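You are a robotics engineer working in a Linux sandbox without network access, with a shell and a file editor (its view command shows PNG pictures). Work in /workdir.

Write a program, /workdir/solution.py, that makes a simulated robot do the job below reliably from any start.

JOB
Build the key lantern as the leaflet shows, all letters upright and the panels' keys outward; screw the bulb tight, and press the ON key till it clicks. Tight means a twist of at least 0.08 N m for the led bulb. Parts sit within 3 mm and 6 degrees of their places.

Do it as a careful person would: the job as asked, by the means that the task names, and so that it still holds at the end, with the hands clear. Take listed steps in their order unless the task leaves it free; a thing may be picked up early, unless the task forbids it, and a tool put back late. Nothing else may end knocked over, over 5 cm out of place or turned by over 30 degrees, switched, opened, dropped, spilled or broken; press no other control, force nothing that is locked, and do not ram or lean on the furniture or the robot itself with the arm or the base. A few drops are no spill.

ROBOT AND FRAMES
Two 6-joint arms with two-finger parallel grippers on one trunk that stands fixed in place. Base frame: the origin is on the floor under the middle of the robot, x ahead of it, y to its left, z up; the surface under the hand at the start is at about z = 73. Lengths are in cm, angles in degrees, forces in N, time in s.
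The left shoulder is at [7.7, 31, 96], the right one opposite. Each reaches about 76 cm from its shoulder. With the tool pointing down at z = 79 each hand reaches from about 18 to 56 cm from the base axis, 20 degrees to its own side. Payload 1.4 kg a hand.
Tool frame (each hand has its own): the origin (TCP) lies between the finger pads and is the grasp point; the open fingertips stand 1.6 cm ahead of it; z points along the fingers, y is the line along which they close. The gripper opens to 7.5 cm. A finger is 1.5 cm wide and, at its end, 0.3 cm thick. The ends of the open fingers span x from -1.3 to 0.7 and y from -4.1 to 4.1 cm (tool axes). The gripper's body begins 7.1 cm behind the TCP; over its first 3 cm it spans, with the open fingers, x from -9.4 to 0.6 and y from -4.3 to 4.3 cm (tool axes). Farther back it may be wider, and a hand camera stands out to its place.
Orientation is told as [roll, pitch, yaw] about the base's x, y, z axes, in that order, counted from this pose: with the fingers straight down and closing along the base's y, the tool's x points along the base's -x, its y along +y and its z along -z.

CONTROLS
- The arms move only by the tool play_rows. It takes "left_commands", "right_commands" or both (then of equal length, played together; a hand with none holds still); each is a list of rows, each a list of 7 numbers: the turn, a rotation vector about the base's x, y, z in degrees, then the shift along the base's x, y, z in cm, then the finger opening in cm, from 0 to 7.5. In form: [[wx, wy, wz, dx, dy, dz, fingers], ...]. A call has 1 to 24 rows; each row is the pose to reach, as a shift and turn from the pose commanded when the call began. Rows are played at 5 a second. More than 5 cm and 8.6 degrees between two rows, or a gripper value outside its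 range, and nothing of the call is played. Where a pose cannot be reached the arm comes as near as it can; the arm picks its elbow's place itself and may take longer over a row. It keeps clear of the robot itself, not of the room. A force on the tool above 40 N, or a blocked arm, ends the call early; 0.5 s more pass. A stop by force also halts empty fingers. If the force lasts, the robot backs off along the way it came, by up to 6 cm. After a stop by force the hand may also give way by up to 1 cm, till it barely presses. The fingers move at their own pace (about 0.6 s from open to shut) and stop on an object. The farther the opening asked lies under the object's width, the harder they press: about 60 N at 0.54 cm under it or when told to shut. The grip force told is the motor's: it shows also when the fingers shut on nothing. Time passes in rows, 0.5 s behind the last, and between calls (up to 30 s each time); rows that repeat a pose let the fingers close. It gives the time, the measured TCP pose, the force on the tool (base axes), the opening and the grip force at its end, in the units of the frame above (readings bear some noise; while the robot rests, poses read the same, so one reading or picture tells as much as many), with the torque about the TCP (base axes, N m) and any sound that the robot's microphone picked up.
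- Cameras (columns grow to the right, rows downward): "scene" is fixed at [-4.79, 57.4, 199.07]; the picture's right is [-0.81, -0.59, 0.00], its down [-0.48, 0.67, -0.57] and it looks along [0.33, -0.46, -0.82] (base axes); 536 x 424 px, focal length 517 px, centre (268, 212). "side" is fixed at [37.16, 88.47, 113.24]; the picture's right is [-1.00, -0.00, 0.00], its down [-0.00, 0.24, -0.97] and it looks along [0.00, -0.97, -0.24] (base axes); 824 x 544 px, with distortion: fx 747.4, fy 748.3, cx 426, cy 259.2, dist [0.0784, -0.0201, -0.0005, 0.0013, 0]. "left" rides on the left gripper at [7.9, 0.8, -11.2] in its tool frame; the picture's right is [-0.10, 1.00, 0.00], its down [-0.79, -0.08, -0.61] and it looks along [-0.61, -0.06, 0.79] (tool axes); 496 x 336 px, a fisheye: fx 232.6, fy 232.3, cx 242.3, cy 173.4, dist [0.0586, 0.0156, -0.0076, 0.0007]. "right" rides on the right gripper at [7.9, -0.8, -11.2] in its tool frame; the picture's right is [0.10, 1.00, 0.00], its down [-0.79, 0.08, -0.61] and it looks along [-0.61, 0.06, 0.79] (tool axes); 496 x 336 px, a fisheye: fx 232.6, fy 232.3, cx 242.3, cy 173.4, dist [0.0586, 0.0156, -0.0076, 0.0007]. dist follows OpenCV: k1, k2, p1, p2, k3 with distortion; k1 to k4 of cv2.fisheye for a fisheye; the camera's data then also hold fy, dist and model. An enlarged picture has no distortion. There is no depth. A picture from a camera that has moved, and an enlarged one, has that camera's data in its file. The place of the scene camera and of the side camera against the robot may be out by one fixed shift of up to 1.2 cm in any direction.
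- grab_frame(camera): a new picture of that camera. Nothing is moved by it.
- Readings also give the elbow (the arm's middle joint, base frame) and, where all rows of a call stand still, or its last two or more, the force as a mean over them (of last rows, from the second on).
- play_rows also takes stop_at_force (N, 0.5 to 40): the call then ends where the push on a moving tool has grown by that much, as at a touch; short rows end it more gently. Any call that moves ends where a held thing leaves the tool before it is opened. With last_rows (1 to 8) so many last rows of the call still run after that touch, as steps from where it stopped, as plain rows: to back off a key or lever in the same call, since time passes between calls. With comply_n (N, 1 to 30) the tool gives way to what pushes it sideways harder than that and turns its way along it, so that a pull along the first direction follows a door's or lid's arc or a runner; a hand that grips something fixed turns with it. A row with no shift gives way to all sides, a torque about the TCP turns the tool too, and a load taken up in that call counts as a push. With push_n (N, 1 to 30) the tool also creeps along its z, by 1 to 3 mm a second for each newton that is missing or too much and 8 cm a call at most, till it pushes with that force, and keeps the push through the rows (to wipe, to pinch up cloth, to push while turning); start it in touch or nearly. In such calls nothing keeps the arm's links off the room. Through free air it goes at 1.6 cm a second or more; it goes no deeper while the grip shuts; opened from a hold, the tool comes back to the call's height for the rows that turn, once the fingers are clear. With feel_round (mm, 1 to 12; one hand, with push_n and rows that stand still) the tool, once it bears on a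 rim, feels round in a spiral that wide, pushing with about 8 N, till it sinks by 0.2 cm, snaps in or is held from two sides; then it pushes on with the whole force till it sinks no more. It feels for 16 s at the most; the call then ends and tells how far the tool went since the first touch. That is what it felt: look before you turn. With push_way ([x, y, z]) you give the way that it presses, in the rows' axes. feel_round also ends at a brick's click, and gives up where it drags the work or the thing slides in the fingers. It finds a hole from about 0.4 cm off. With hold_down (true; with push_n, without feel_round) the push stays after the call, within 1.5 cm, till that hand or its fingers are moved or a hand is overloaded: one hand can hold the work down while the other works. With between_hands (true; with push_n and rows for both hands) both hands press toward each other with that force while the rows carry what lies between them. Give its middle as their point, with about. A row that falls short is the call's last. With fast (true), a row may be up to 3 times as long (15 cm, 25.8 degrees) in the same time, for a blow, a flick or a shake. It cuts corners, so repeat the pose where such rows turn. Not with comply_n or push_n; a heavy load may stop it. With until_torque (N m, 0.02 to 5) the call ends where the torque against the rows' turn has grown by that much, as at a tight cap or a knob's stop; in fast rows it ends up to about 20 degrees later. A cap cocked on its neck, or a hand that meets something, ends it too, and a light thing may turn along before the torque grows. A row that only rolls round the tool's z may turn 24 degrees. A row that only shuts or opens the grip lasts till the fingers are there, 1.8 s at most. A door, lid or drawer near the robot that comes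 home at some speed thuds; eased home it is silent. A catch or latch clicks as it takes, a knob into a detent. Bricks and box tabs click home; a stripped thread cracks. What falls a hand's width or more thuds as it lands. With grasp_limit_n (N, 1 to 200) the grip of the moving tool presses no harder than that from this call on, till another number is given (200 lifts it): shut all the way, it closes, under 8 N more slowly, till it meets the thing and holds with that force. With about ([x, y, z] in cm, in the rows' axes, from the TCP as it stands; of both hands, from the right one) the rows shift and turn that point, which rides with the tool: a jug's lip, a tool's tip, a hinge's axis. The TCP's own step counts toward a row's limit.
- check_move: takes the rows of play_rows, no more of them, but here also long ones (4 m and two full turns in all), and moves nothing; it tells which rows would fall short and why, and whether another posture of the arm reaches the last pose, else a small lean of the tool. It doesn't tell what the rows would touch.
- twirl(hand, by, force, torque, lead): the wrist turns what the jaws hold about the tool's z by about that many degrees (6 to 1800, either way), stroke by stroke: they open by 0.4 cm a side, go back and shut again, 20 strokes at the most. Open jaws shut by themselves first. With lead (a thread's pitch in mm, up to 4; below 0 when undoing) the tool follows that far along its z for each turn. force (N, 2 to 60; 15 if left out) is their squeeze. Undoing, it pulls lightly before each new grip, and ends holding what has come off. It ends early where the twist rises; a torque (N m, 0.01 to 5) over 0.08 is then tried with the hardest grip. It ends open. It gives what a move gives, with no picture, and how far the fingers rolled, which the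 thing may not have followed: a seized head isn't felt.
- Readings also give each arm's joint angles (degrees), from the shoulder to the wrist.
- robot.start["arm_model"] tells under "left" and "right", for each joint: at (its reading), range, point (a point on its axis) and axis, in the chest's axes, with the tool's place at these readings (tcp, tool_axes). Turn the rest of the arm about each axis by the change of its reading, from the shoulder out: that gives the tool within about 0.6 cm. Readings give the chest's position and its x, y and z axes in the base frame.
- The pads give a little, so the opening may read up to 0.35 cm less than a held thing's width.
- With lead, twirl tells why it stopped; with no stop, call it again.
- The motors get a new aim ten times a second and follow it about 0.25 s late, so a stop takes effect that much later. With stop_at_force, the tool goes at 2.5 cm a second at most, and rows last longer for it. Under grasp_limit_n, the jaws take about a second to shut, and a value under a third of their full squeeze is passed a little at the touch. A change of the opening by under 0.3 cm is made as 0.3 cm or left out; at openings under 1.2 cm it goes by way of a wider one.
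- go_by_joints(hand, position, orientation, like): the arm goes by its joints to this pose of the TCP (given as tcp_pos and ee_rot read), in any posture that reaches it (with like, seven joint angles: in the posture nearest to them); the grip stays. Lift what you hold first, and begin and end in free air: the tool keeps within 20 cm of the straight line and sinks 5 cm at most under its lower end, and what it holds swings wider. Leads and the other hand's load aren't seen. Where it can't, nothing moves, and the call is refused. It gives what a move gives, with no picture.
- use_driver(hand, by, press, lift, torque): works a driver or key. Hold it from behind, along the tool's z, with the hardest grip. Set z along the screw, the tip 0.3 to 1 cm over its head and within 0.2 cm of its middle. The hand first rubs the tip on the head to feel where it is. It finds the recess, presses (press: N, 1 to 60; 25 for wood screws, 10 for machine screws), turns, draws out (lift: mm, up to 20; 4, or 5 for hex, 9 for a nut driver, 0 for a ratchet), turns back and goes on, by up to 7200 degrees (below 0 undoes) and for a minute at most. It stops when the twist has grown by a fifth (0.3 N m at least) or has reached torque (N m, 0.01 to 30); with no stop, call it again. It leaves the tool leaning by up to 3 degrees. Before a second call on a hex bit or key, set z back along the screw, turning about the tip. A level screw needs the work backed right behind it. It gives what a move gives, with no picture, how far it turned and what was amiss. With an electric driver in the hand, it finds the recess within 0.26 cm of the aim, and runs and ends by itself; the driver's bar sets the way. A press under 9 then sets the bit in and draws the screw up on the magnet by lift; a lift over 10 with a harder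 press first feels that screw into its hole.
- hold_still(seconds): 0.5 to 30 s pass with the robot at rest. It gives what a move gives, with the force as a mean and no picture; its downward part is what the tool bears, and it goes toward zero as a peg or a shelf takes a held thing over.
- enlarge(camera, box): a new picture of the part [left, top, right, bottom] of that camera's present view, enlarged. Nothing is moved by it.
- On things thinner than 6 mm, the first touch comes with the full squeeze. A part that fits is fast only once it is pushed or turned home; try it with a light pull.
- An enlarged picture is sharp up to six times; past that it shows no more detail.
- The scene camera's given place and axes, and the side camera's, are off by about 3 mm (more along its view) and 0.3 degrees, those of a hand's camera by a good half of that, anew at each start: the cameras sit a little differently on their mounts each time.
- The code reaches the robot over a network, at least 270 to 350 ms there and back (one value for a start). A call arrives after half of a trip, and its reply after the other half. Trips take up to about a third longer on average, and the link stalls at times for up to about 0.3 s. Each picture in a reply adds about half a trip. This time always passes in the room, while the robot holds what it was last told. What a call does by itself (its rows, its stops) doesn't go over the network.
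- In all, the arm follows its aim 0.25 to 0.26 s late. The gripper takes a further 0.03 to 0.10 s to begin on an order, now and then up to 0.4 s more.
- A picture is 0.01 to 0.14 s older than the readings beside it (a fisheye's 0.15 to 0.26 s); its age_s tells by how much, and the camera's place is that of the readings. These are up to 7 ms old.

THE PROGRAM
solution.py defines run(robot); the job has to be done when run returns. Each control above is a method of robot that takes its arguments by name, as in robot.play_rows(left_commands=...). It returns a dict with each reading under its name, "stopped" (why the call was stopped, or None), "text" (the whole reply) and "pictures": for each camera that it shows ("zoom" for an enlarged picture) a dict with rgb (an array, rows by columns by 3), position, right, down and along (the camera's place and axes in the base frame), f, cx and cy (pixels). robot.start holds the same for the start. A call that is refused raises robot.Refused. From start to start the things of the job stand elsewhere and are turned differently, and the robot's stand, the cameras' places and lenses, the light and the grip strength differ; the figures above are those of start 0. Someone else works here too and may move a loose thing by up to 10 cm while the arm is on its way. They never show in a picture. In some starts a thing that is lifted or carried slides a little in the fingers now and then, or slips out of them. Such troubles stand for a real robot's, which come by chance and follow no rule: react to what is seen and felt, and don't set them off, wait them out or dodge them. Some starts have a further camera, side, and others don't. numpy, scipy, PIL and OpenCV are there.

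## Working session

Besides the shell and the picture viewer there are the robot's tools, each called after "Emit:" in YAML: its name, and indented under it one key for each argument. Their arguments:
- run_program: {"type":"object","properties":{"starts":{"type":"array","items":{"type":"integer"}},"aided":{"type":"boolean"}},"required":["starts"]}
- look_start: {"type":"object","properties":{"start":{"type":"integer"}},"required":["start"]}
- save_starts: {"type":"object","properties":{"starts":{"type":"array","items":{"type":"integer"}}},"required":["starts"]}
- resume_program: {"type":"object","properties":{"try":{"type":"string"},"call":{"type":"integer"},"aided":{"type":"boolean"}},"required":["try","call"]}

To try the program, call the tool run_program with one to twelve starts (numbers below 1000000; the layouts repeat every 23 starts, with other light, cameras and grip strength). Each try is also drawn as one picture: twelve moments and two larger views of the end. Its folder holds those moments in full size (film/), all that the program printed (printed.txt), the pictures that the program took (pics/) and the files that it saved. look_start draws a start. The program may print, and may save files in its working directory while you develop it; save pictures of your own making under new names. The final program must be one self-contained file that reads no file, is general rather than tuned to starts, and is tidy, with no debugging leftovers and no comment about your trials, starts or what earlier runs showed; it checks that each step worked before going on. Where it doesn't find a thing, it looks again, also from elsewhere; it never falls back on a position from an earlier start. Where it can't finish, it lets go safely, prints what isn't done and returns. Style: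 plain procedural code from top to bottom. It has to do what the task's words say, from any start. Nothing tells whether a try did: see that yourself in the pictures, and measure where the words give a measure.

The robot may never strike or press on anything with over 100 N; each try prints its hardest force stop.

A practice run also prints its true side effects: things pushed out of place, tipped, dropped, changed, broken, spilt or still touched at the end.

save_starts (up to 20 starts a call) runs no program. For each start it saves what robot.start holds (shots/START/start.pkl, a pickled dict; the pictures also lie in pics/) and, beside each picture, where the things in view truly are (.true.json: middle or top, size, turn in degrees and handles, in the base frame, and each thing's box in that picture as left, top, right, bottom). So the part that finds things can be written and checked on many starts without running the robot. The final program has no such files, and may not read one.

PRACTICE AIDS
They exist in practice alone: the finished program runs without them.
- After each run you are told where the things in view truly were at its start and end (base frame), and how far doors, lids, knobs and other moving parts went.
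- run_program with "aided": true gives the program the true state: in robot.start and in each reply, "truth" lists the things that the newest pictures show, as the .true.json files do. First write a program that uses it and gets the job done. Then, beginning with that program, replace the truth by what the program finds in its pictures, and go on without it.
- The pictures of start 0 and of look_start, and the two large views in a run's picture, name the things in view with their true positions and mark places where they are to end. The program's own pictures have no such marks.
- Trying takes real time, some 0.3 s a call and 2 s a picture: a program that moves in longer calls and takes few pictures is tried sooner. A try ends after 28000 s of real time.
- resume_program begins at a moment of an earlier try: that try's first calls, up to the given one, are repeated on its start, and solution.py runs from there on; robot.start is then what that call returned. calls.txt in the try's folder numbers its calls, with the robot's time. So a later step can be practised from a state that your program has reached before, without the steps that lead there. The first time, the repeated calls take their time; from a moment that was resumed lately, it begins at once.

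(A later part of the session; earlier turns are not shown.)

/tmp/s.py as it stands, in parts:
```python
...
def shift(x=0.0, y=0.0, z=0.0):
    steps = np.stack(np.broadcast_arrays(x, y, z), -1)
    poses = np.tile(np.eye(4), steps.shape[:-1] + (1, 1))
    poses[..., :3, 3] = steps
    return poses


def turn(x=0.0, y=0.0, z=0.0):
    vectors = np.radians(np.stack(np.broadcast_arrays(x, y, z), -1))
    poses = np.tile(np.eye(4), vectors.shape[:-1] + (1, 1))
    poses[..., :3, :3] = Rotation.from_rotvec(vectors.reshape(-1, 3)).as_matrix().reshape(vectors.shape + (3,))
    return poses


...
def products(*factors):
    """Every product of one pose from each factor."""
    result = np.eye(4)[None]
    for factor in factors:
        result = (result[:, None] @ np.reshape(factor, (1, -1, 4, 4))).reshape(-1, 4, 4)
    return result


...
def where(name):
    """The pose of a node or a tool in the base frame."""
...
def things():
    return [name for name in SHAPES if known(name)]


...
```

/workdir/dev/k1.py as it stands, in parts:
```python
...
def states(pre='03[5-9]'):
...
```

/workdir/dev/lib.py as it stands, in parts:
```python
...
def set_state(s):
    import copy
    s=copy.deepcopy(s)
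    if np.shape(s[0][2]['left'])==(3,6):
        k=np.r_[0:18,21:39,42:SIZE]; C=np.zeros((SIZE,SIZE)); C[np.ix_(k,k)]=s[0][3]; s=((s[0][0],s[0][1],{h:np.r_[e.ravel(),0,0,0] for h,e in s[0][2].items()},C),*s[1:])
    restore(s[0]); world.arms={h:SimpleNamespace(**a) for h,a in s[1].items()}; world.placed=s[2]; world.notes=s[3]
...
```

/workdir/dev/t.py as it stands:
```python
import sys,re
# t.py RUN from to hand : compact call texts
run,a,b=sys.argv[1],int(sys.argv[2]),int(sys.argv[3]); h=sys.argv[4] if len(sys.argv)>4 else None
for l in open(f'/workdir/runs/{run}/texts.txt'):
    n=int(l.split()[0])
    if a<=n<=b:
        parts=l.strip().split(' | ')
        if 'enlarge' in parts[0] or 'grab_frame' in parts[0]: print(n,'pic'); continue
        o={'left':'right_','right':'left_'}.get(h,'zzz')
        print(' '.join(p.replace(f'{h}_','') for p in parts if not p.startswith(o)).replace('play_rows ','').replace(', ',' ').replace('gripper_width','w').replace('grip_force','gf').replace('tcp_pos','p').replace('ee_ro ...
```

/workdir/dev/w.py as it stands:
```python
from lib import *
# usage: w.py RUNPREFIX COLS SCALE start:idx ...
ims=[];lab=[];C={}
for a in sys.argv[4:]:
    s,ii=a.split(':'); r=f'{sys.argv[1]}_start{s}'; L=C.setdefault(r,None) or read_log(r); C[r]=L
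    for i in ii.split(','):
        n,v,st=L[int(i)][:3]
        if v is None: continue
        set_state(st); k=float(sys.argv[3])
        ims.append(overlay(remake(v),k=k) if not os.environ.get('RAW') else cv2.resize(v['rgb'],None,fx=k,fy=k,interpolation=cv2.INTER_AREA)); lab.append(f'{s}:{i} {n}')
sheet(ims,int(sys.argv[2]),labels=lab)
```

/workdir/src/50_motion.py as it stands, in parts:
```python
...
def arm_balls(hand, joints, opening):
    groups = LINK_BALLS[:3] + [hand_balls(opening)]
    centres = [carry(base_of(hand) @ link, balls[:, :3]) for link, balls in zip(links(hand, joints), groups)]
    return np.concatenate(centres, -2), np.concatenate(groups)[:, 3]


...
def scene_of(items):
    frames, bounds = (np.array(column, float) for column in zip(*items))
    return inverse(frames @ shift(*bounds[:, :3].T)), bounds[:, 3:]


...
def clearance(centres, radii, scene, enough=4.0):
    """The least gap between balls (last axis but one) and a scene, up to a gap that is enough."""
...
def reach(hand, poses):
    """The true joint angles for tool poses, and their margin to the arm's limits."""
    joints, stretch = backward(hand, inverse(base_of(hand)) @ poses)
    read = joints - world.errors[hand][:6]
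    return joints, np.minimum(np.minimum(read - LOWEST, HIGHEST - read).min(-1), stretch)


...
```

View /workdir/m.png

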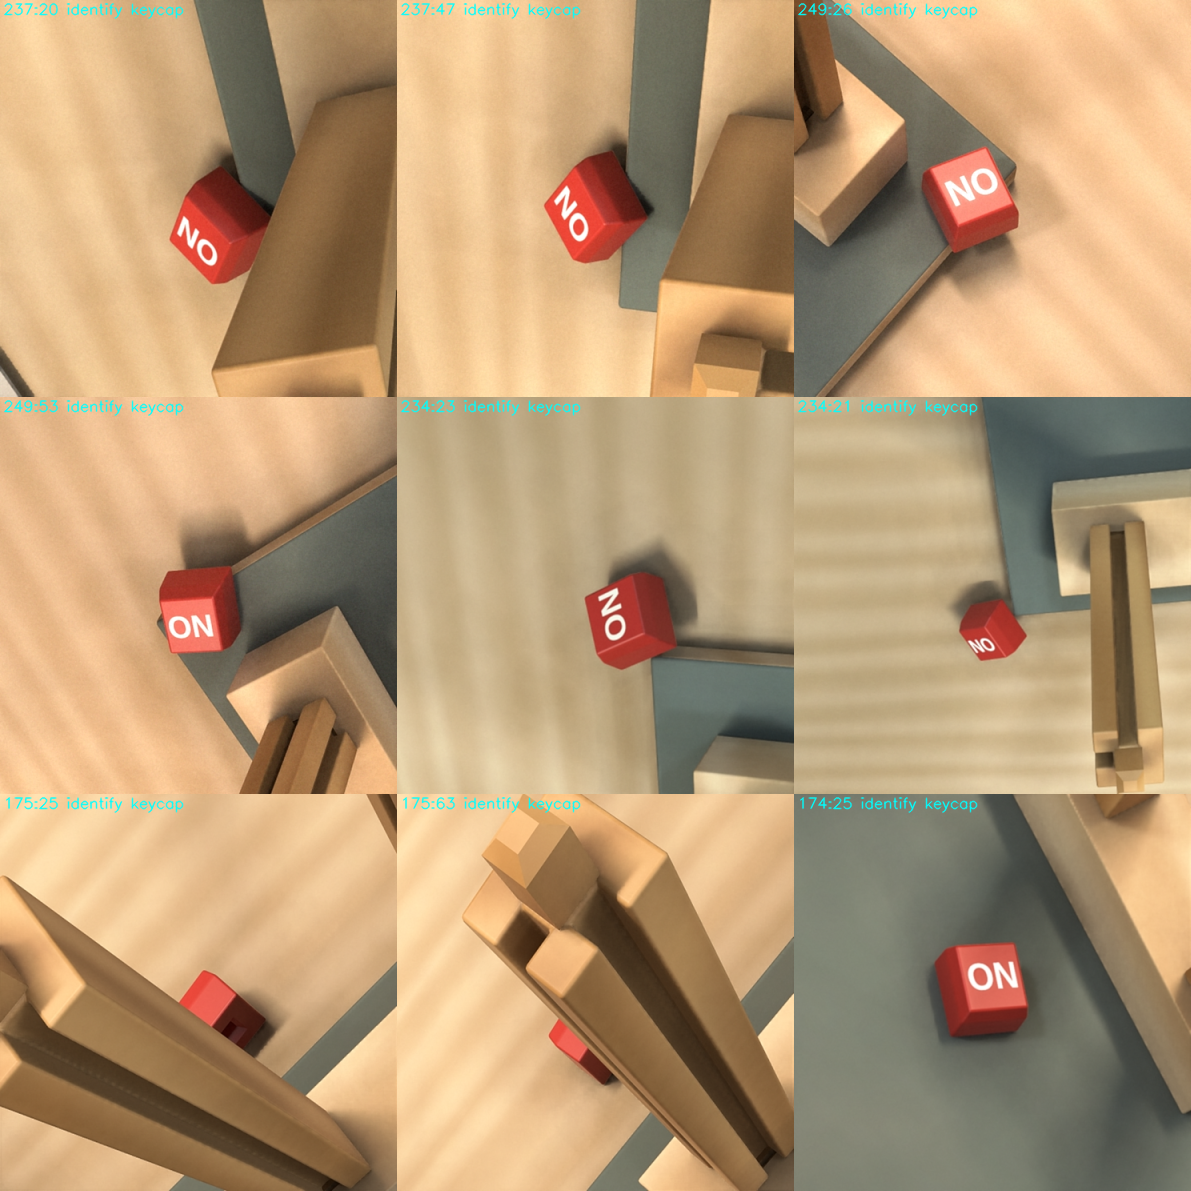

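```bash
cd /workdir; grep -h "closed keycap" runs/03[3-8]*/log.txt | sed 's/[][]/ /g' | awk '{a=($10<0?-$10:$10); b=($12<0?-$12:$12); if (a>5||b>5||$6<1.2||$6>2) print $6, " off",$7,$8,$9, " lean",$10,$11,$12}'; grep -h "closed keycap" runs/03[3-8]*/log.txt | wc -l; python3 dev/t.py 038_start246 176 181 left | cut -c1-200; cd dev;  python3 w.py 038 4 0.7 246:106,108,114,115
```

```text
1.69  off 0. 0.15 -0.12  lean -20.28 -4.14 -23.46
1.62  off -0.15 -0.11 -0.06  lean -20.22 -0.34 0.22
1.6  off -0.15 -0.12 -0.03  lean 10.18 -0.07 -0.07
1.67  off 0.02 0.08 -0.06  lean -20.14 -2.17 -11.68
1.69  off -0.01 -0.05 0.03  lean 0.09 0.2 11.93
1.69  off -0.21 -0.41 0.1  lean -8.98 -0.49 -0.15
1.68  off 0.08 -0.14 0.08  lean 0.19 0.13 -11.77
1.73  off -0.1 -0.16 0.03  lean -9.87 0.08 0.29
1.7  off 0.16 -0.02 0.34  lean -9.96 0.06 -0.36
1.68  off -0. 0.12 -0.03  lean -10.17 -1.11 -11.93
1.73  off -0.38 0.12 -0.36  lean 9.82 0.77 -12.04
0.  off -0. 0.17 -0.19  lean -20.41 5.03 23.7
1.73  off -0.18 0.59 -0.28  lean -10.84 -1.18 -10.83
1.69  off 0.01 0.13 0.03  lean -20.29 -0.21 0.04
1.67  off 0.15 -0.1 -0.13  lean -9.69 1.13 12.03
1.69  off 0. 0.05 0.05  lean -20.09 -0.12 -0.03
1.68  off -0.3 0.13 -0.37  lean -10.13 -1.35 -11.4
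0.  off 0.23 0.14 0.02  lean -0.52 0.33 -24.03
117
176 {} [3] t: 332.4 p: [31.02 -11.2 75.8] r: [-3.7 -5.5 -162.7] force: [-0.2 0.4 1.1] torque: [0.02 0.02 -0.02] w: 3.71 gf: 0.2 left joints allow a turn about the tool's z of: [10.0 -60.0]
177 {} [2] t: 333.6 p: [30.6 -10.46 75.41] r: [-5.2 -6.0 -162.6] force: [-0.3 -1.0 -0.5] torque: [0.02 -0.04 -0.02] w: 3.71 gf: 0.0 left joints allow a turn about the tool's z of: [10.0 -70.0]
178 {} [2] t: 334.9 p: [30.94 -11.12 75.55] r: [-3.6 -5.8 -162.7] force: [-0.1 -0.4 0.4] torque: [0.01 -0.04 0.0] w: 3.71 gf: 0.1 left joints allow a turn about the tool's z of: [10.0 -60.0]
179 {'grasp_limit_n': 30} [4] t: 336.9 p: [30.97 -11.1 75.55] r: [-3.7 -5.7 -162.7] force: [0.5 0.1 -0.3] mean force: [-0.34 0.96 -0.18] torque: [-0.02 -0.01 -0.03] w: 0.0 gf: 39.3 left joints allow a
180 {'grasp_limit_n': 200} [4] t: 338.5 p: [30.98 -11.11 75.55] r: [-3.6 -5.7 -162.7] force: [-0.3 0.8 -0.8] mean force: [-0.13 0.16 0.05] torque: [-0.01 0.02 -0.04] w: 3.71 gf: 0.0 left joints allow 
181 {} [4] t: 340.1 p: [30.9 -10.82 77.73] r: [-4.3 -5.8 -162.6] force: [0.1 0.8 -1.6] torque: [0.0 -0.04 0.0] w: 3.71 gf: 0.1 left joints allow a turn about the tool's z of: [10.0 -60.0]
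```

View /workdir/m.png

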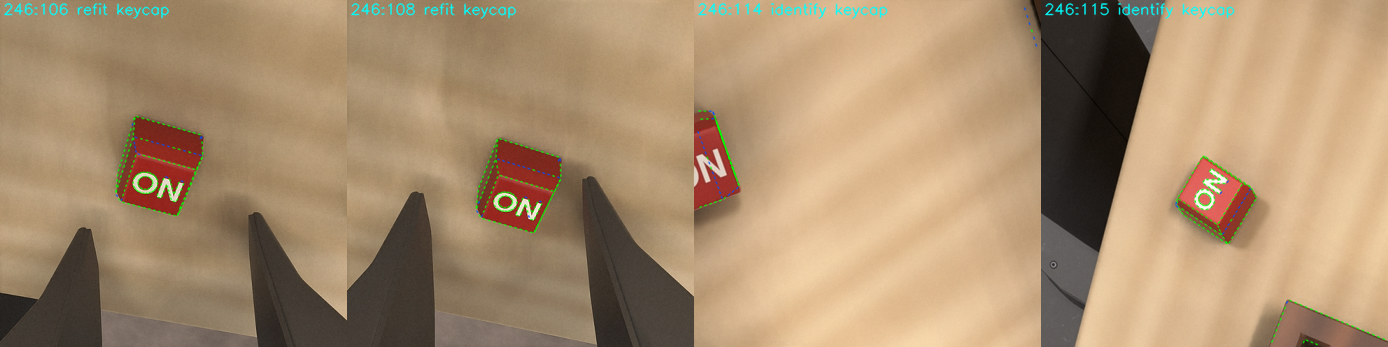

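```bash
cd /workdir/dev; cat > k2.py <<'E'
from k1 import *
G=GRIPS['keycap']
for l,r,s,t in states():
    if l not in (3,4,7,13,14,17,19) or r[-3:] in('244',): continue
    set_state(s); h='right'; n='keycap'; W=where(n)
    hard=scene_of(ROOM+[(where(o),b) for o in things() if o!=n and o not in POSTS for b in SHAPES[o]['bounds']]); soft=scene_of([(where(o),b) for o in POSTS for b in SHAPES[o]['bounds']])
    out=[]
    for yaws,rolls in (((0,),(0,-10,10)),((0,-7,7,-14,14),(0,-7,7,-14,14,-21,21)),((0,-7,7,-14,14),(-28,28)),((-21,21,-28,28),(0,-7,7,-14,14,-21,21))):
        T=W@products(G.poses,turn(x=rolls),turn(z=yaws)); T=T[(T[:,2,2]<-.05)&(np.abs(T[:,2,1])<.6)]
        q,m=reach(h,T); T,q,m=T[m>2],q[m>2],m[m>2]
        c,rad=arm_balls(h,q,2.8); a=clearance(c,rad,hard); T,q,m,c=T[a>.05],q[a>.05],m[a>.05],c[a>.05]
        if not len(T): out.append('none'); continue
        b=clearance(c,rad,soft); res=[b.max()]
        for U in (shift(z=2.5)@T,T@shift(z=-2.5)):
            q2,m2=reach(h,U); c2,_=arm_balls(h,q2,2.8); res.append(np.where(m2>1,np.minimum(b,np.minimum(clearance(c2,rad,soft),clearance(c2,rad,hard))),-9).max())
        out.append(str(np.round(res,1)))
    print('L%d'%l,r[-3:],*out)
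E
python3 k2.py
```

```text
L3 141 [0.6 0.6 0.6] [1.7 1.6 1.4] none [1.7 1.3 1.5]
L4 142 [-0.9 -0.9 -0.9] [1.7 1.4 1.3] [3.1 1.7 1.8] [3.7 1.5 1.6]
L4 188 [-0.9 -0.9 -0.9] [2.1 1.6 1.7] [3.4 2.  1.9] [3.5 1.5 1.6]
L4 234 [-0.8 -0.8 -0.8] [2.3 1.6 1.6] [3.5 2.  1.9] [3.6 1.6 1.6]
L7 145 [1.  1.  0.4] [1.  1.  0.7] [-0.1 -0.1 -0.5] [0.9 0.9 0.9]
L7 237 [0. 0. 0.] [0.3 0.3 0.3] [-1.  -1.1 -1.1] [0.5 0.5 0.5]
L13 151 [1.9 1.9 1.9] [2.6 2.2 2.3] none [2.7 2.3 2.2]
L13 174 [1.8 1.8 1.8] [2.5 2.2 2.3] none [2.5 2.3 2.3]
L14 152 [0.2 0.2 0.1] [1.2 1.2 0.6] [-0.4 -0.4 -1.2] [0.5 0.5 0.1]
L14 175 [0.8 0.8 0.7] [1.2 1.2 0.6] [-1.5 -1.5 -1.7] [0.9 0.9 0.4]
L17 155 [0.2 0.2 0.2] [0.6 0.6 0.6] none [1.1 1.1 1.1]
L19 180 none [0.9 0.9 0.9] none [1.6 1.  0.8]
L19 249 none [0.9 0.9 0.9] [-1.3 -1.3 -1.3] [1.6 1.1 0.9]
```

```bash
cd /workdir; wc -l src/*; cat src/10_geometry* src/20_shapes* src/30_kinematics*
```

```text
    97 src/10_geometry.py
   213 src/20_shapes.py
    77 src/30_kinematics.py
   134 src/40_belief.py
   310 src/50_motion.py
   256 src/60_vision.py
   363 src/70_finding.py
   240 src/80_planning.py
   393 src/90_skills.py
   137 src/95_job.py
  2220 total
"""Builds the key lantern and presses its ON key.

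Lengths are in cm and angles in degrees. A pose is a 4 x 4 matrix, and a twist is a small turn (radians)
and shift. The hand cameras match edge models of the parts. One Kalman filter holds the parts' poses and
the errors of the arms, so every picture also calibrates the arm that took it.
"""
import itertools
from types import SimpleNamespace

import cv2
import numpy as np
from scipy.spatial import ConvexHull
from scipy.spatial.transform import Rotation

cv2.setNumThreads(1)
norm = np.linalg.norm
random = np.random.default_rng(0)
HANDS = ("left", "right")
OTHER = {"left": "right", "right": "left"}
TABLE = 73.0


class Trouble(Exception):
    """A step did not work."""


# ---------------------------------------------------------------- poses (all take arrays as well)

def shift(x=0.0, y=0.0, z=0.0):
    steps = np.stack(np.broadcast_arrays(x, y, z), -1)
    poses = np.tile(np.eye(4), steps.shape[:-1] + (1, 1))
    poses[..., :3, 3] = steps
    return poses


def turn(x=0.0, y=0.0, z=0.0):
    vectors = np.radians(np.stack(np.broadcast_arrays(x, y, z), -1))
    poses = np.tile(np.eye(4), vectors.shape[:-1] + (1, 1))
    poses[..., :3, :3] = Rotation.from_rotvec(vectors.reshape(-1, 3)).as_matrix().reshape(vectors.shape + (3,))
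    return poses


def turn_of(poses):
    """The rotation vectors of poses."""
    matrices = poses[..., :3, :3]
    return Rotation.from_matrix(matrices.reshape(-1, 3, 3)).as_rotvec(degrees=True).reshape(matrices.shape[:-1])


def inverse(poses):
    return np.linalg.inv(poses)


def products(*factors):
    """Every product of one pose from each factor."""
    result = np.eye(4)[None]
    for factor in factors:
        result = (result[:, None] @ np.reshape(factor, (1, -1, 4, 4))).reshape(-1, 4, 4)
    return result


def carry(poses, points):
    return np.asarray(points, float) @ np.swapaxes(poses[..., :3, :3], -1, -2) + poses[..., None, :3, 3]


def unit(vectors):
    return vectors / np.maximum(norm(vectors, axis=-1, keepdims=True), 1e-9)


def twisted(twist):
    return shift(*twist[3:]) @ turn(*np.degrees(twist[:3]))


def adjoint(pose):
    """Maps a twist in the pose's own frame to the frame that the pose is given in."""
    axes = pose[:3, :3]
    return np.block([[axes, np.zeros((3, 3))], [np.cross(pose[:3, 3], axes.T).T, axes]])


def yaw_of(pose):
    return np.degrees(np.arctan2(pose[1, 0] - pose[0, 1], pose[0, 0] + pose[1, 1]))


def tilt_of(poses):
    return np.degrees(np.arccos(np.clip(poses[..., 2, 2], -1, 1)))


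def between(start, end, shares):
    """Poses on the straight way from start to end."""
    shares = np.asarray(shares, float)
    poses = turn(*np.outer(turn_of(end @ inverse(start)), shares)) @ start
    poses[:, :3, 3] = start[:3, 3] + np.outer(shares, end[:3, 3] - start[:3, 3])
    return poses


QUARTERS = turn(z=[0, 90, 180, 270])
DOWN = turn(y=180)


# ---------------------------------------------------------------- shapes
# A shape holds lists of: lines (sharp edges), cones and balls (round outlines), hulls (what hides things),
# bounds (what a hand must not hit) and spots (points of a known colour).

def shape(*parts, **own):
    keys = ("lines", "cones", "balls", "hulls", "bounds", "spots")
    return {key: [item for part in parts + (own,) for item in part.get(key, [])] for key in keys}


def oblong(width, depth, z, x=0.0, y=0.0):
    return np.array([[x + a * width / 2, y + b * depth / 2, z] for a, b in ((1, 1), (-1, 1), (-1, -1), (1, -1))])


def square(side, z, x=0.0, y=0.0):
    return oblong(side, side, z, x, y)


def circle(radius, z, x=0.0, y=0.0, count=24):
    angles = np.linspace(0, 2 * np.pi, count, endpoint=False)
    return np.c_[x + radius * np.cos(angles), y + radius * np.sin(angles), np.full(count, z)]


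def wires(*rings):
    """The edges round each ring and from each ring to the next."""
    pairs = [(ring, np.roll(ring, 1, 0)) for ring in rings] + list(zip(rings, rings[1:]))
    return {"lines": [line for pair in pairs for line in np.stack(pair, 1)]}


def hull(*rings):
    return {"hulls": [np.unique(ConvexHull(np.concatenate(rings)).equations.round(6), axis=0)]}


def bound(*rings, rounded=False):
    low, high = np.concatenate(rings).min(0), np.concatenate(rings).max(0)
    half = (high - low) / 2
    return {"bounds": [np.r_[low + half, (0, 0, half[2], half[0]) if rounded else (*half, 0)]]}


def block(*rings):
    return shape(wires(*rings), hull(*rings), bound(*rings))


def lathe(*profile, x=0.0, y=0.0, rims=True):
    """A convex turned body from (radius, z) pairs."""
    rings = [circle(radius, z, x, y) for radius, z in profile]
    return shape(*[wires(ring) for ring in rings if rims], hull(*rings), bound(*rings, rounded=True),
                 cones=[(x, y, *low, *high) for low, high in zip(profile, profile[1:])])


def spots(colour, weight, *points):
    return {"spots": [(colour, weight, np.concatenate(points))]}


def around(ring, count=3):
    """Points spread along a ring's sides."""
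    return np.concatenate([ring + share * (np.roll(ring, 1, 0) - ring) for share in np.arange(count) / count])


def plinth_shape(width=14.0, depth=17.2, height=3.0, hole=1.06, bore=0.71, socket=1.3, socket_top=2.22,
                 collar=2.16, collar_top=0.8, chamfer=0.2, housing=1.5, housing_top=0.5, stem=0.5, stem_top=0.95):
    top = oblong(width, depth, 0, 0, -1.6)
    return shape(
        block(top - (0, 0, height), top), *[wires(square(hole, 0, x, y)) for x, y, _ in square(10, 0)],
        lathe((collar, 0), (collar, collar_top - chamfer), (collar - chamfer, collar_top)),
        lathe((socket, collar_top), (socket, socket_top)), wires(circle(bore, socket_top)),
        block(square(housing, 0, *SWITCH), square(housing, housing_top, *SWITCH)),
        block(square(stem, housing_top, *SWITCH), square(stem, stem_top, *SWITCH)),
        spots("walnut", 0.7, around(oblong(12.5, 15.5, 0, 0, -1.6), 5), around(square(7, 0))),
        spots("white", 0.3, circle(1, socket_top, count=8)),
        spots("walnut", -0.5, around(oblong(17, 20.2, -1.5, 0, -1.6), 5)))


def board_shape(width=25.0, depth=24.0, height=0.9):
    return shape(block(oblong(width, depth, -height), oblong(width, depth, 0)),
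                 spots("green", 1, around(oblong(23.5, 22.5, 0), 10)),
                 spots("green", -1, around(oblong(27, 26, 0), 10)))


def post_board_shape(length=21.0, width=2.8, height=2.1, y=8.73):
    rack = oblong(length, width, height, 0, y)
    return shape(board_shape(), block(rack * (1, 1, 0), rack), spots("green", -0.6, around(rack, 6)),
                 spots("green", 0.3, around(oblong(18, 3, 0, 0, 3), 5)))


def panel_board_shape(span=5.03, rail=0.74, length=18.9, height=3.0, x=7.5, y=-6.0, ring=1.6, bore=0.73, top=1.43):
    rails = [oblong(rail, length, height, -5 + side * span) for side in (-1, 1)]
    sheets = [oblong(7, 0, z, -5, row) for row in PANEL_ROWS for z in (9, 10.5)]
    return shape(board_shape(), *[block(rail * (1, 1, 0), rail) for rail in rails],
                 lathe((ring, 0), (ring, top), x=x, y=y), wires(circle(bore, top, x, y)),
                 spots("yellow", 0.7, *sheets), spots("green", -0.3, circle(1.2, top, x, y, 8)))


def post_shape(side=1.8, height=11.2, groove=0.49, floor=0.37, peg=0.71, peg_top=12.33, tip=0.35, chamfer=0.19,
               tenon=1.0, tenon_end=-2.0):
    """The origin is at the foot of the body, and the grooves face +x and +y."""
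    s, g, f = side / 2, groove / 2, floor
    section = np.array([(-s, -s, 0), (s, -s, 0), (s, -g, 0), (f, -g, 0), (f, g, 0), (s, g, 0), (s, s, 0),
                        (g, s, 0), (g, f, 0), (-g, f, 0), (-g, s, 0), (-s, s, 0)])
    pieces = [(-s, f, -s, f), (-s, s, -s, -g), (-s, -g, -s, s), (g, s, g, s)]
    return shape(
        wires(section, section + (0, 0, height)), bound(section, section + (0, 0, height)),
        *[hull(list(itertools.product(piece[:2], piece[2:], (0, height)))) for piece in pieces],
        block(square(peg, height), square(peg, peg_top - chamfer), square(tip, peg_top)),
        block(square(tenon - 2 * chamfer, tenon_end), square(tenon, tenon_end + chamfer), square(tenon, 0)),
        spots("beech", 1, np.outer(np.arange(-1, 12), (0, 0, 1))), spots("beech", -1, *[square(4.4, z) for z in (1, 5, 10)]))


def panel_shape(width=9.1, height=11.0, thick=0.41, pitch=1.92, row=1.71, key=1.745, face=1.325, rise=0.965):
    """The origin is at the middle of the lower edge, and the keys face -y."""
    keys = [carry(shift((i - 1.5) * pitch, -thick / 2, row + j * pitch) @ turn(x=90), [square(key, 0), square(face, rise)])
            for i in range(4) for j in range(4)]
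    return shape(block(oblong(width, thick, 0), oblong(width, thick, height)), bound(*np.concatenate(keys)),
                 *[shape(wires(*rings), hull(*rings)) for rings in keys],
                 spots("yellow", 1, around(oblong(8, 0, 9)), around(oblong(8, 0, 10.4)), np.linspace((-4.2, 0, 0.5), (4.2, 0, 0.5), 4)),
                 spots("yellow", -1, around(oblong(9, 0, 12)), [(x, 0, z) for x in (-5.5, 5.5) for z in (1, 5, 10)]))


def frame_shape(side=12.6, height=1.18, window=7.2, hole=0.78):
    bar = oblong(side, (side - window) / 2, 0, 0, (side + window) / 4)
    bars = [carry(quarter, [bar, bar + (0, 0, height)]) for quarter in QUARTERS]
    return shape(wires(square(side, 0), square(side, height)), wires(square(window, 0), square(window, height)),
                 *[wires(square(hole, height, x, y)) for x, y, _ in square(10, 0)],
                 *[shape(hull(*rings), bound(*rings)) for rings in bars],
                 spots("walnut", 1, around(square(11.5, height), 5), around(square(8.3, height), 4)),
                 spots("walnut", -0.5, around(square(4.5, 0.6))), spots("walnut", -0.5, around(square(15, 0.6), 5)))


def roof_shape(side=8.24, edge=0.34, top=7.63, height=0.67, plug=7.0, depth=0.7, stem=0.5, neck=1.5, knob=0.9, crown=2.6):
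    """The origin is under the plate, where it rests on the frame."""
    return shape(block(square(side, 0), square(side, edge), square(top, height)),
                 block(square(plug, -depth), square(plug, 0)), lathe((stem, height), (stem, neck)),
                 lathe((knob, neck), (knob, crown - 0.2), (knob - 0.2, crown)),
                 spots("beech", 0.5, around(square(6.8, height), 4), around(square(4, height))),
                 spots("brass", 0.5, circle(0.5, 2, count=8)), spots("beech", -0.4, around(square(10, 0), 4)),
                 spots("brass", -0.5, circle(2, 1, count=8)))


def tube_shape(outer=2.5, inner=2.2, height=8.0):
    """The origin is at the middle."""
    ends = (-height / 2, height / 2)
    return shape(lathe(*[(outer, z) for z in ends]), *[wires(circle(inner, z)) for z in ends],
                 spots("white", 1, *[circle(2.2, z, count=8) for z in (-3.6, -1.2, 1.2, 3.6)]),
                 spots("white", -0.8, *[circle(4.2, z, count=8) for z in (-5.2, 0, 5.2)]))


def bulb_shape(globe=1.75, waist=1.3, waist_z=-1.25, neck=0.72, neck_z=-2.48, base=0.66, base_z=-3.73, tip=0.3, end=-4.05):
    """The origin is at the middle of the globe, and the screw base points along -z."""
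    rings = [circle(globe * np.cos(angle), globe * np.sin(angle), count=10) for angle in np.linspace(-1.2, 1.2, 5)]
    return shape(hull(*rings), bound(*rings, rounded=True), {"balls": [globe]},
                 lathe((neck, neck_z), (waist, waist_z), rims=False), wires(circle(neck, neck_z)),
                 lathe((tip, end), (base, base_z), (base, neck_z), rims=False), wires(circle(base, base_z)),
                 spots("white", 0.7, circle(1.2, 0, count=8), circle(0.5, 1.1, count=4)),
                 spots("white", 0.3, circle(0.3, -2.3, count=4)),
                 spots("white", -1, circle(3, 0, count=8), circle(1.5, 2.7, count=4), circle(2, -3, count=4)))


def keycap_shape(side=1.75, waist=0.92, top=1.485, height=1.37, mouth=0.85, tall=0.643, o_x=-0.313, o_wide=0.617,
                 n_x=0.328, n_wide=0.516, pen=0.124):
    """The origin is at the middle of the underside, and the word ON stands upright along +y."""
    a, b, c = n_wide / 2, tall / 2, n_wide / 2 - pen
    letter_n = np.array([(-a, -b), (-c, -b), (-c, b - 0.2), (c, -b), (a, -b), (a, b), (c, b), (c, 0.2 - b), (-c, b), (-a, b)])
    letter_o = [circle(1, 0, count=12) * (o_wide / 2 - inset, b - inset, 0) + (o_x, 0, height) for inset in (0, pen)]
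    return shape(block(square(side, 0), square(side, waist), square(top, height)), wires(square(mouth, 0)),
                 *[wires(ring) for ring in letter_o],
                 wires(np.c_[letter_n + (n_x, 0), np.full(10, height)]),
                 spots("red", 1, square(1.3, 0.2), square(1.1, 0.9), around(square(0.6, 0.5))),
                 spots("red", -1, circle(2, 0.7, count=8), square(2, -0.9), square(2, 2.3)))


def leaflet_shape(width=42.0, length=29.7):
    """The origin is at the middle of the lower edge, and the print faces -y."""
    sheet, low = oblong(width, 0.2, 0, 0, 0.1), [(x, 0, z) for x in (-1, 1) for z in (1, 3, 5, 7, 9)]
    return shape(wires(np.r_[sheet[2:], sheet[:1:-1] + (0, 0, length)]), hull(sheet, sheet + (0, 0, length)),
                 bound(sheet, sheet + (0, 3, length)),
                 spots("white", 1, np.linspace((-20, 0, 0.6), (20, 0, 0.6), 14), np.multiply(low, (20.3, 1, 1))),
                 spots("white", -1, np.linspace((-20, -1, -0.5), (20, -1, -0.5), 14), np.multiply(low, (22, 1, 1))))


def hand_hulls(opening):
    """What the fingers and the palm hide, in the tool's frame."""
    x, z, thick = np.transpose([(0.75, 1.7, 0.4), (-0.55, 1.7, 0.4), (-1.4, 0.7, 0.6), (-4.8, -2.3, 1.9),
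                                (0.75, -4.5, 2.8), (-7, -4.5, 2.8)])
    inner = np.full(len(x), opening / 2 - 0.12)
    sides = [hull(np.c_[x, side * inner, z], np.c_[x, side * (opening / 2 + thick), z]) for side in (-1, 1)]
    return shape(*sides, hull(*[oblong(10.4, max(opening + 5.8, 8.8), z, -4.4) for z in (-3.9, -14)]))["hulls"]


SWITCH = (0.0, -8.5)
PANEL_ROWS = (-8.1, -2.7, 2.7, 8.1)
POSTS = [f"post {number}" for number in range(1, 5)]
PANELS = [f"panel {number}" for number in range(1, 5)]
SHAPES = {"plinth": plinth_shape(), "post board": post_board_shape(), "panel board": panel_board_shape(),
          "keycap": keycap_shape(), "bulb": bulb_shape(), "tube": tube_shape(), "frame": frame_shape(),
          "roof": roof_shape(), "leaflet": leaflet_shape(),
          **dict.fromkeys(POSTS, post_shape()), **dict.fromkeys(PANELS, panel_shape())}
SUPPORTS = ("plinth", "post board", "panel board")
STANDING = (*SUPPORTS, "leaflet")
LOOSE = ("keycap", "bulb", "tube", "frame", "roof")

# The ways a thing can rest on a level top, and by how many degrees it may be tilted out of them.
RESTS = {"plinth": ([shift(z=3.2)], 0.1), "post board": ([shift(z=0.9)], 0.1), "panel board": ([shift(z=0.9)], 0.1),
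         "leaflet": ([turn(x=-27)], 1), "frame": ([shift()], 3), "roof": ([shift(z=0.7), shift(z=2.2) @ turn(x=152)], 7),
         "keycap": ([shift(), shift(z=0.9) @ turn(x=90), shift(z=0.5) @ turn(x=35), shift(z=1.35) @ turn(x=180)], 9),
         "bulb": ([shift(z=1.75) @ turn(x=72), shift(z=4)], 12),
         "tube": ([shift(z=z) @ turn(x=tilt) for z, tilt in ((4, 0), (4.3, 30), (4, 60), (2.5, 90))], 10),
         **dict.fromkeys(POSTS, ([shift(z=0.9) @ turn(x=90)], 7)),
         **dict.fromkeys(PANELS, ([shift(z=0.2) @ turn(x=-90), shift(z=1.17) @ turn(x=90)], 6))}


def kind(name):
    return name.rstrip(" 1234")


# ---------------------------------------------------------------- the arms' build (the right mirrors the left)

LOWEST = np.array([-148, -88, 2, -88, 2, -118.0])
HIGHEST = np.array([173, 118, 175, 88, 178, 118.0])
UPPER_ARM, FOREARM, WRIST, TOOL = 26.4, (24.5, 6.0), 7.4, np.array([4.4, 0, 16.63])
SHOULDER = np.array([6, 30, 96.0])
STIFFNESS = np.array([80, 80, 80, 10, 10, 10.0])  # N m per radian
MIRROR = {"left": np.eye(4), "right": np.diag([1.0, -1, 1, 1])}


def links(hand, joints):
    """The poses of upper arm, forearm, wrist and tool."""
    q = np.moveaxis(np.asarray(joints, float), -1, 0)
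    upper = shift(*SHOULDER) @ turn(z=-q[0]) @ shift(2) @ turn(y=q[1])
    fore = upper @ shift(z=UPPER_ARM) @ turn(y=q[2] - 90)
    wrist = fore @ shift(FOREARM[0], 0, FOREARM[1]) @ turn(y=q[3] - 90)
    tool = wrist @ shift(z=-WRIST) @ turn(x=q[4] - 90) @ turn(z=q[5]) @ DOWN @ shift(*TOOL)
    return [MIRROR[hand] @ link @ MIRROR[hand] for link in (upper, fore, wrist, tool)]


def forward(hand, joints):
    return links(hand, joints)[-1]


def backward(hand, poses):
    """The joint angles for tool poses, and the room left before the arm is stretched (about in degrees)."""
    poses = MIRROR[hand] @ poses @ MIRROR[hand]
    axes = poses[..., :3, :3]
    x, y, z = np.moveaxis(poses[..., :3, 3] - axes @ TOOL - SHOULDER, -1, 0)
    heading = np.arctan2(y, x)
    cos, sin = np.cos(heading)[..., None], np.sin(heading)[..., None]
    ahead, aside = cos * axes[..., 0, :] + sin * axes[..., 1, :], cos * axes[..., 1, :] - sin * axes[..., 0, :]
    pitch = np.arctan2(-ahead[..., 2], -axes[..., 2, 2])
    out, up = np.hypot(x, y) - 2 + WRIST * np.sin(pitch), z + WRIST * np.cos(pitch)
    reach, fore = np.hypot(out, up), np.hypot(*FOREARM)
    bend = np.arccos(np.clip((reach ** 2 - UPPER_ARM ** 2 - fore ** 2) / (2 * UPPER_ARM * fore), -1, 1))
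    shoulder = np.arctan2(out, up) - np.arctan2(fore * np.sin(bend), UPPER_ARM + fore * np.cos(bend))
    elbow = bend + np.arctan2(FOREARM[1], FOREARM[0])
    joints = [-heading, shoulder, elbow, pitch + np.pi - shoulder - elbow, np.arccos(np.clip(-aside[..., 2], -1, 1)),
              np.arctan2(-aside[..., 0], aside[..., 1])]
    return np.degrees(np.stack(joints, -1)), 6 * (UPPER_ARM + fore - reach)


def jacobian(hand, joints):
    """The tool's twist in the base frame, about the base's origin, per degree of each joint."""
    poses = forward(hand, joints + np.r_[np.zeros((1, 6)), 0.001 * np.eye(6)])
    steps = poses[1:] @ inverse(poses[0])
    return np.c_[np.radians(turn_of(steps)), steps[:, :3, 3]].T / 0.001


def gravity(joints):
    """How the arm's weight loads each joint, roughly."""
    upper, fore, wrist = np.sin(np.radians(np.cumsum(joints[..., 1:4], -1) - (0, 13.8, 0))).T
    loads = np.zeros(np.shape(joints))
    loads[..., 3] = 0.15 * wrist * np.sin(np.radians(joints[..., 4]))
    loads[..., 2] = loads[..., 3] + 0.45 * fore
    loads[..., 1] = loads[..., 2] + 0.8 * upper
    return loads


# Balls that fill the arm, as (x, y, z, radius) in the frame of their link.
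FINGER_BALLS = np.array([(x, radius, z, radius) for z, radius, row in (
    (1.42, 0.18, (-0.28, 0.1, 0.48)), (0.8, 0.28, (-0.85, -0.25, 0.38)), (0, 0.38, (-1.5, -0.6, 0.28)),
    (-1, 0.6, (-2.3, -1.1, 0.05)), (-2.2, 0.87, (-3.3, -1.8, -0.2)), (-3.6, 1.15, (-5.5, -3, -0.5)),
    (-5, 1.35, (-8.2, -5.7, -3.2, -0.7))) for x in row])
LINK_BALLS = [np.array(balls, float) for balls in (
    [(0, 0, z, 5) for z in (12, 19, 26)],
    [(x, 0, 6, 4.5) for x in (4, 10, 16)] + [(21, 0, 3, 4.5)],
    [(0, 0, 0, 4.5), (0, 0, -7.4, 4), (4.5, 0, -7.4, 3.4), (7, 0, -7.4, 3.4), (0, 0, -4, 4)],
    [(x, y, -6.6, 1.35) for x in (-8.2, -5.7, -3.2, -0.7) for y in (-3.1, -1, 1, 3.1)]
    + [(-4.4, 0, -10, 3.3), (-4.4, 0, -13, 3.3), (-8.3, 0, -9, 1.8), (9, 0, -12.5, 2.6)]
    + [(x, 0, -12.3, 1.1) for x in (0, 2, 4, 6)])]


def hand_balls(opening):
    return np.concatenate(LINK_BALLS[3:] + [(FINGER_BALLS + (0, opening / 2, 0, 0)) * (1, side, 1, 1) for side in (-1, 1)])
```

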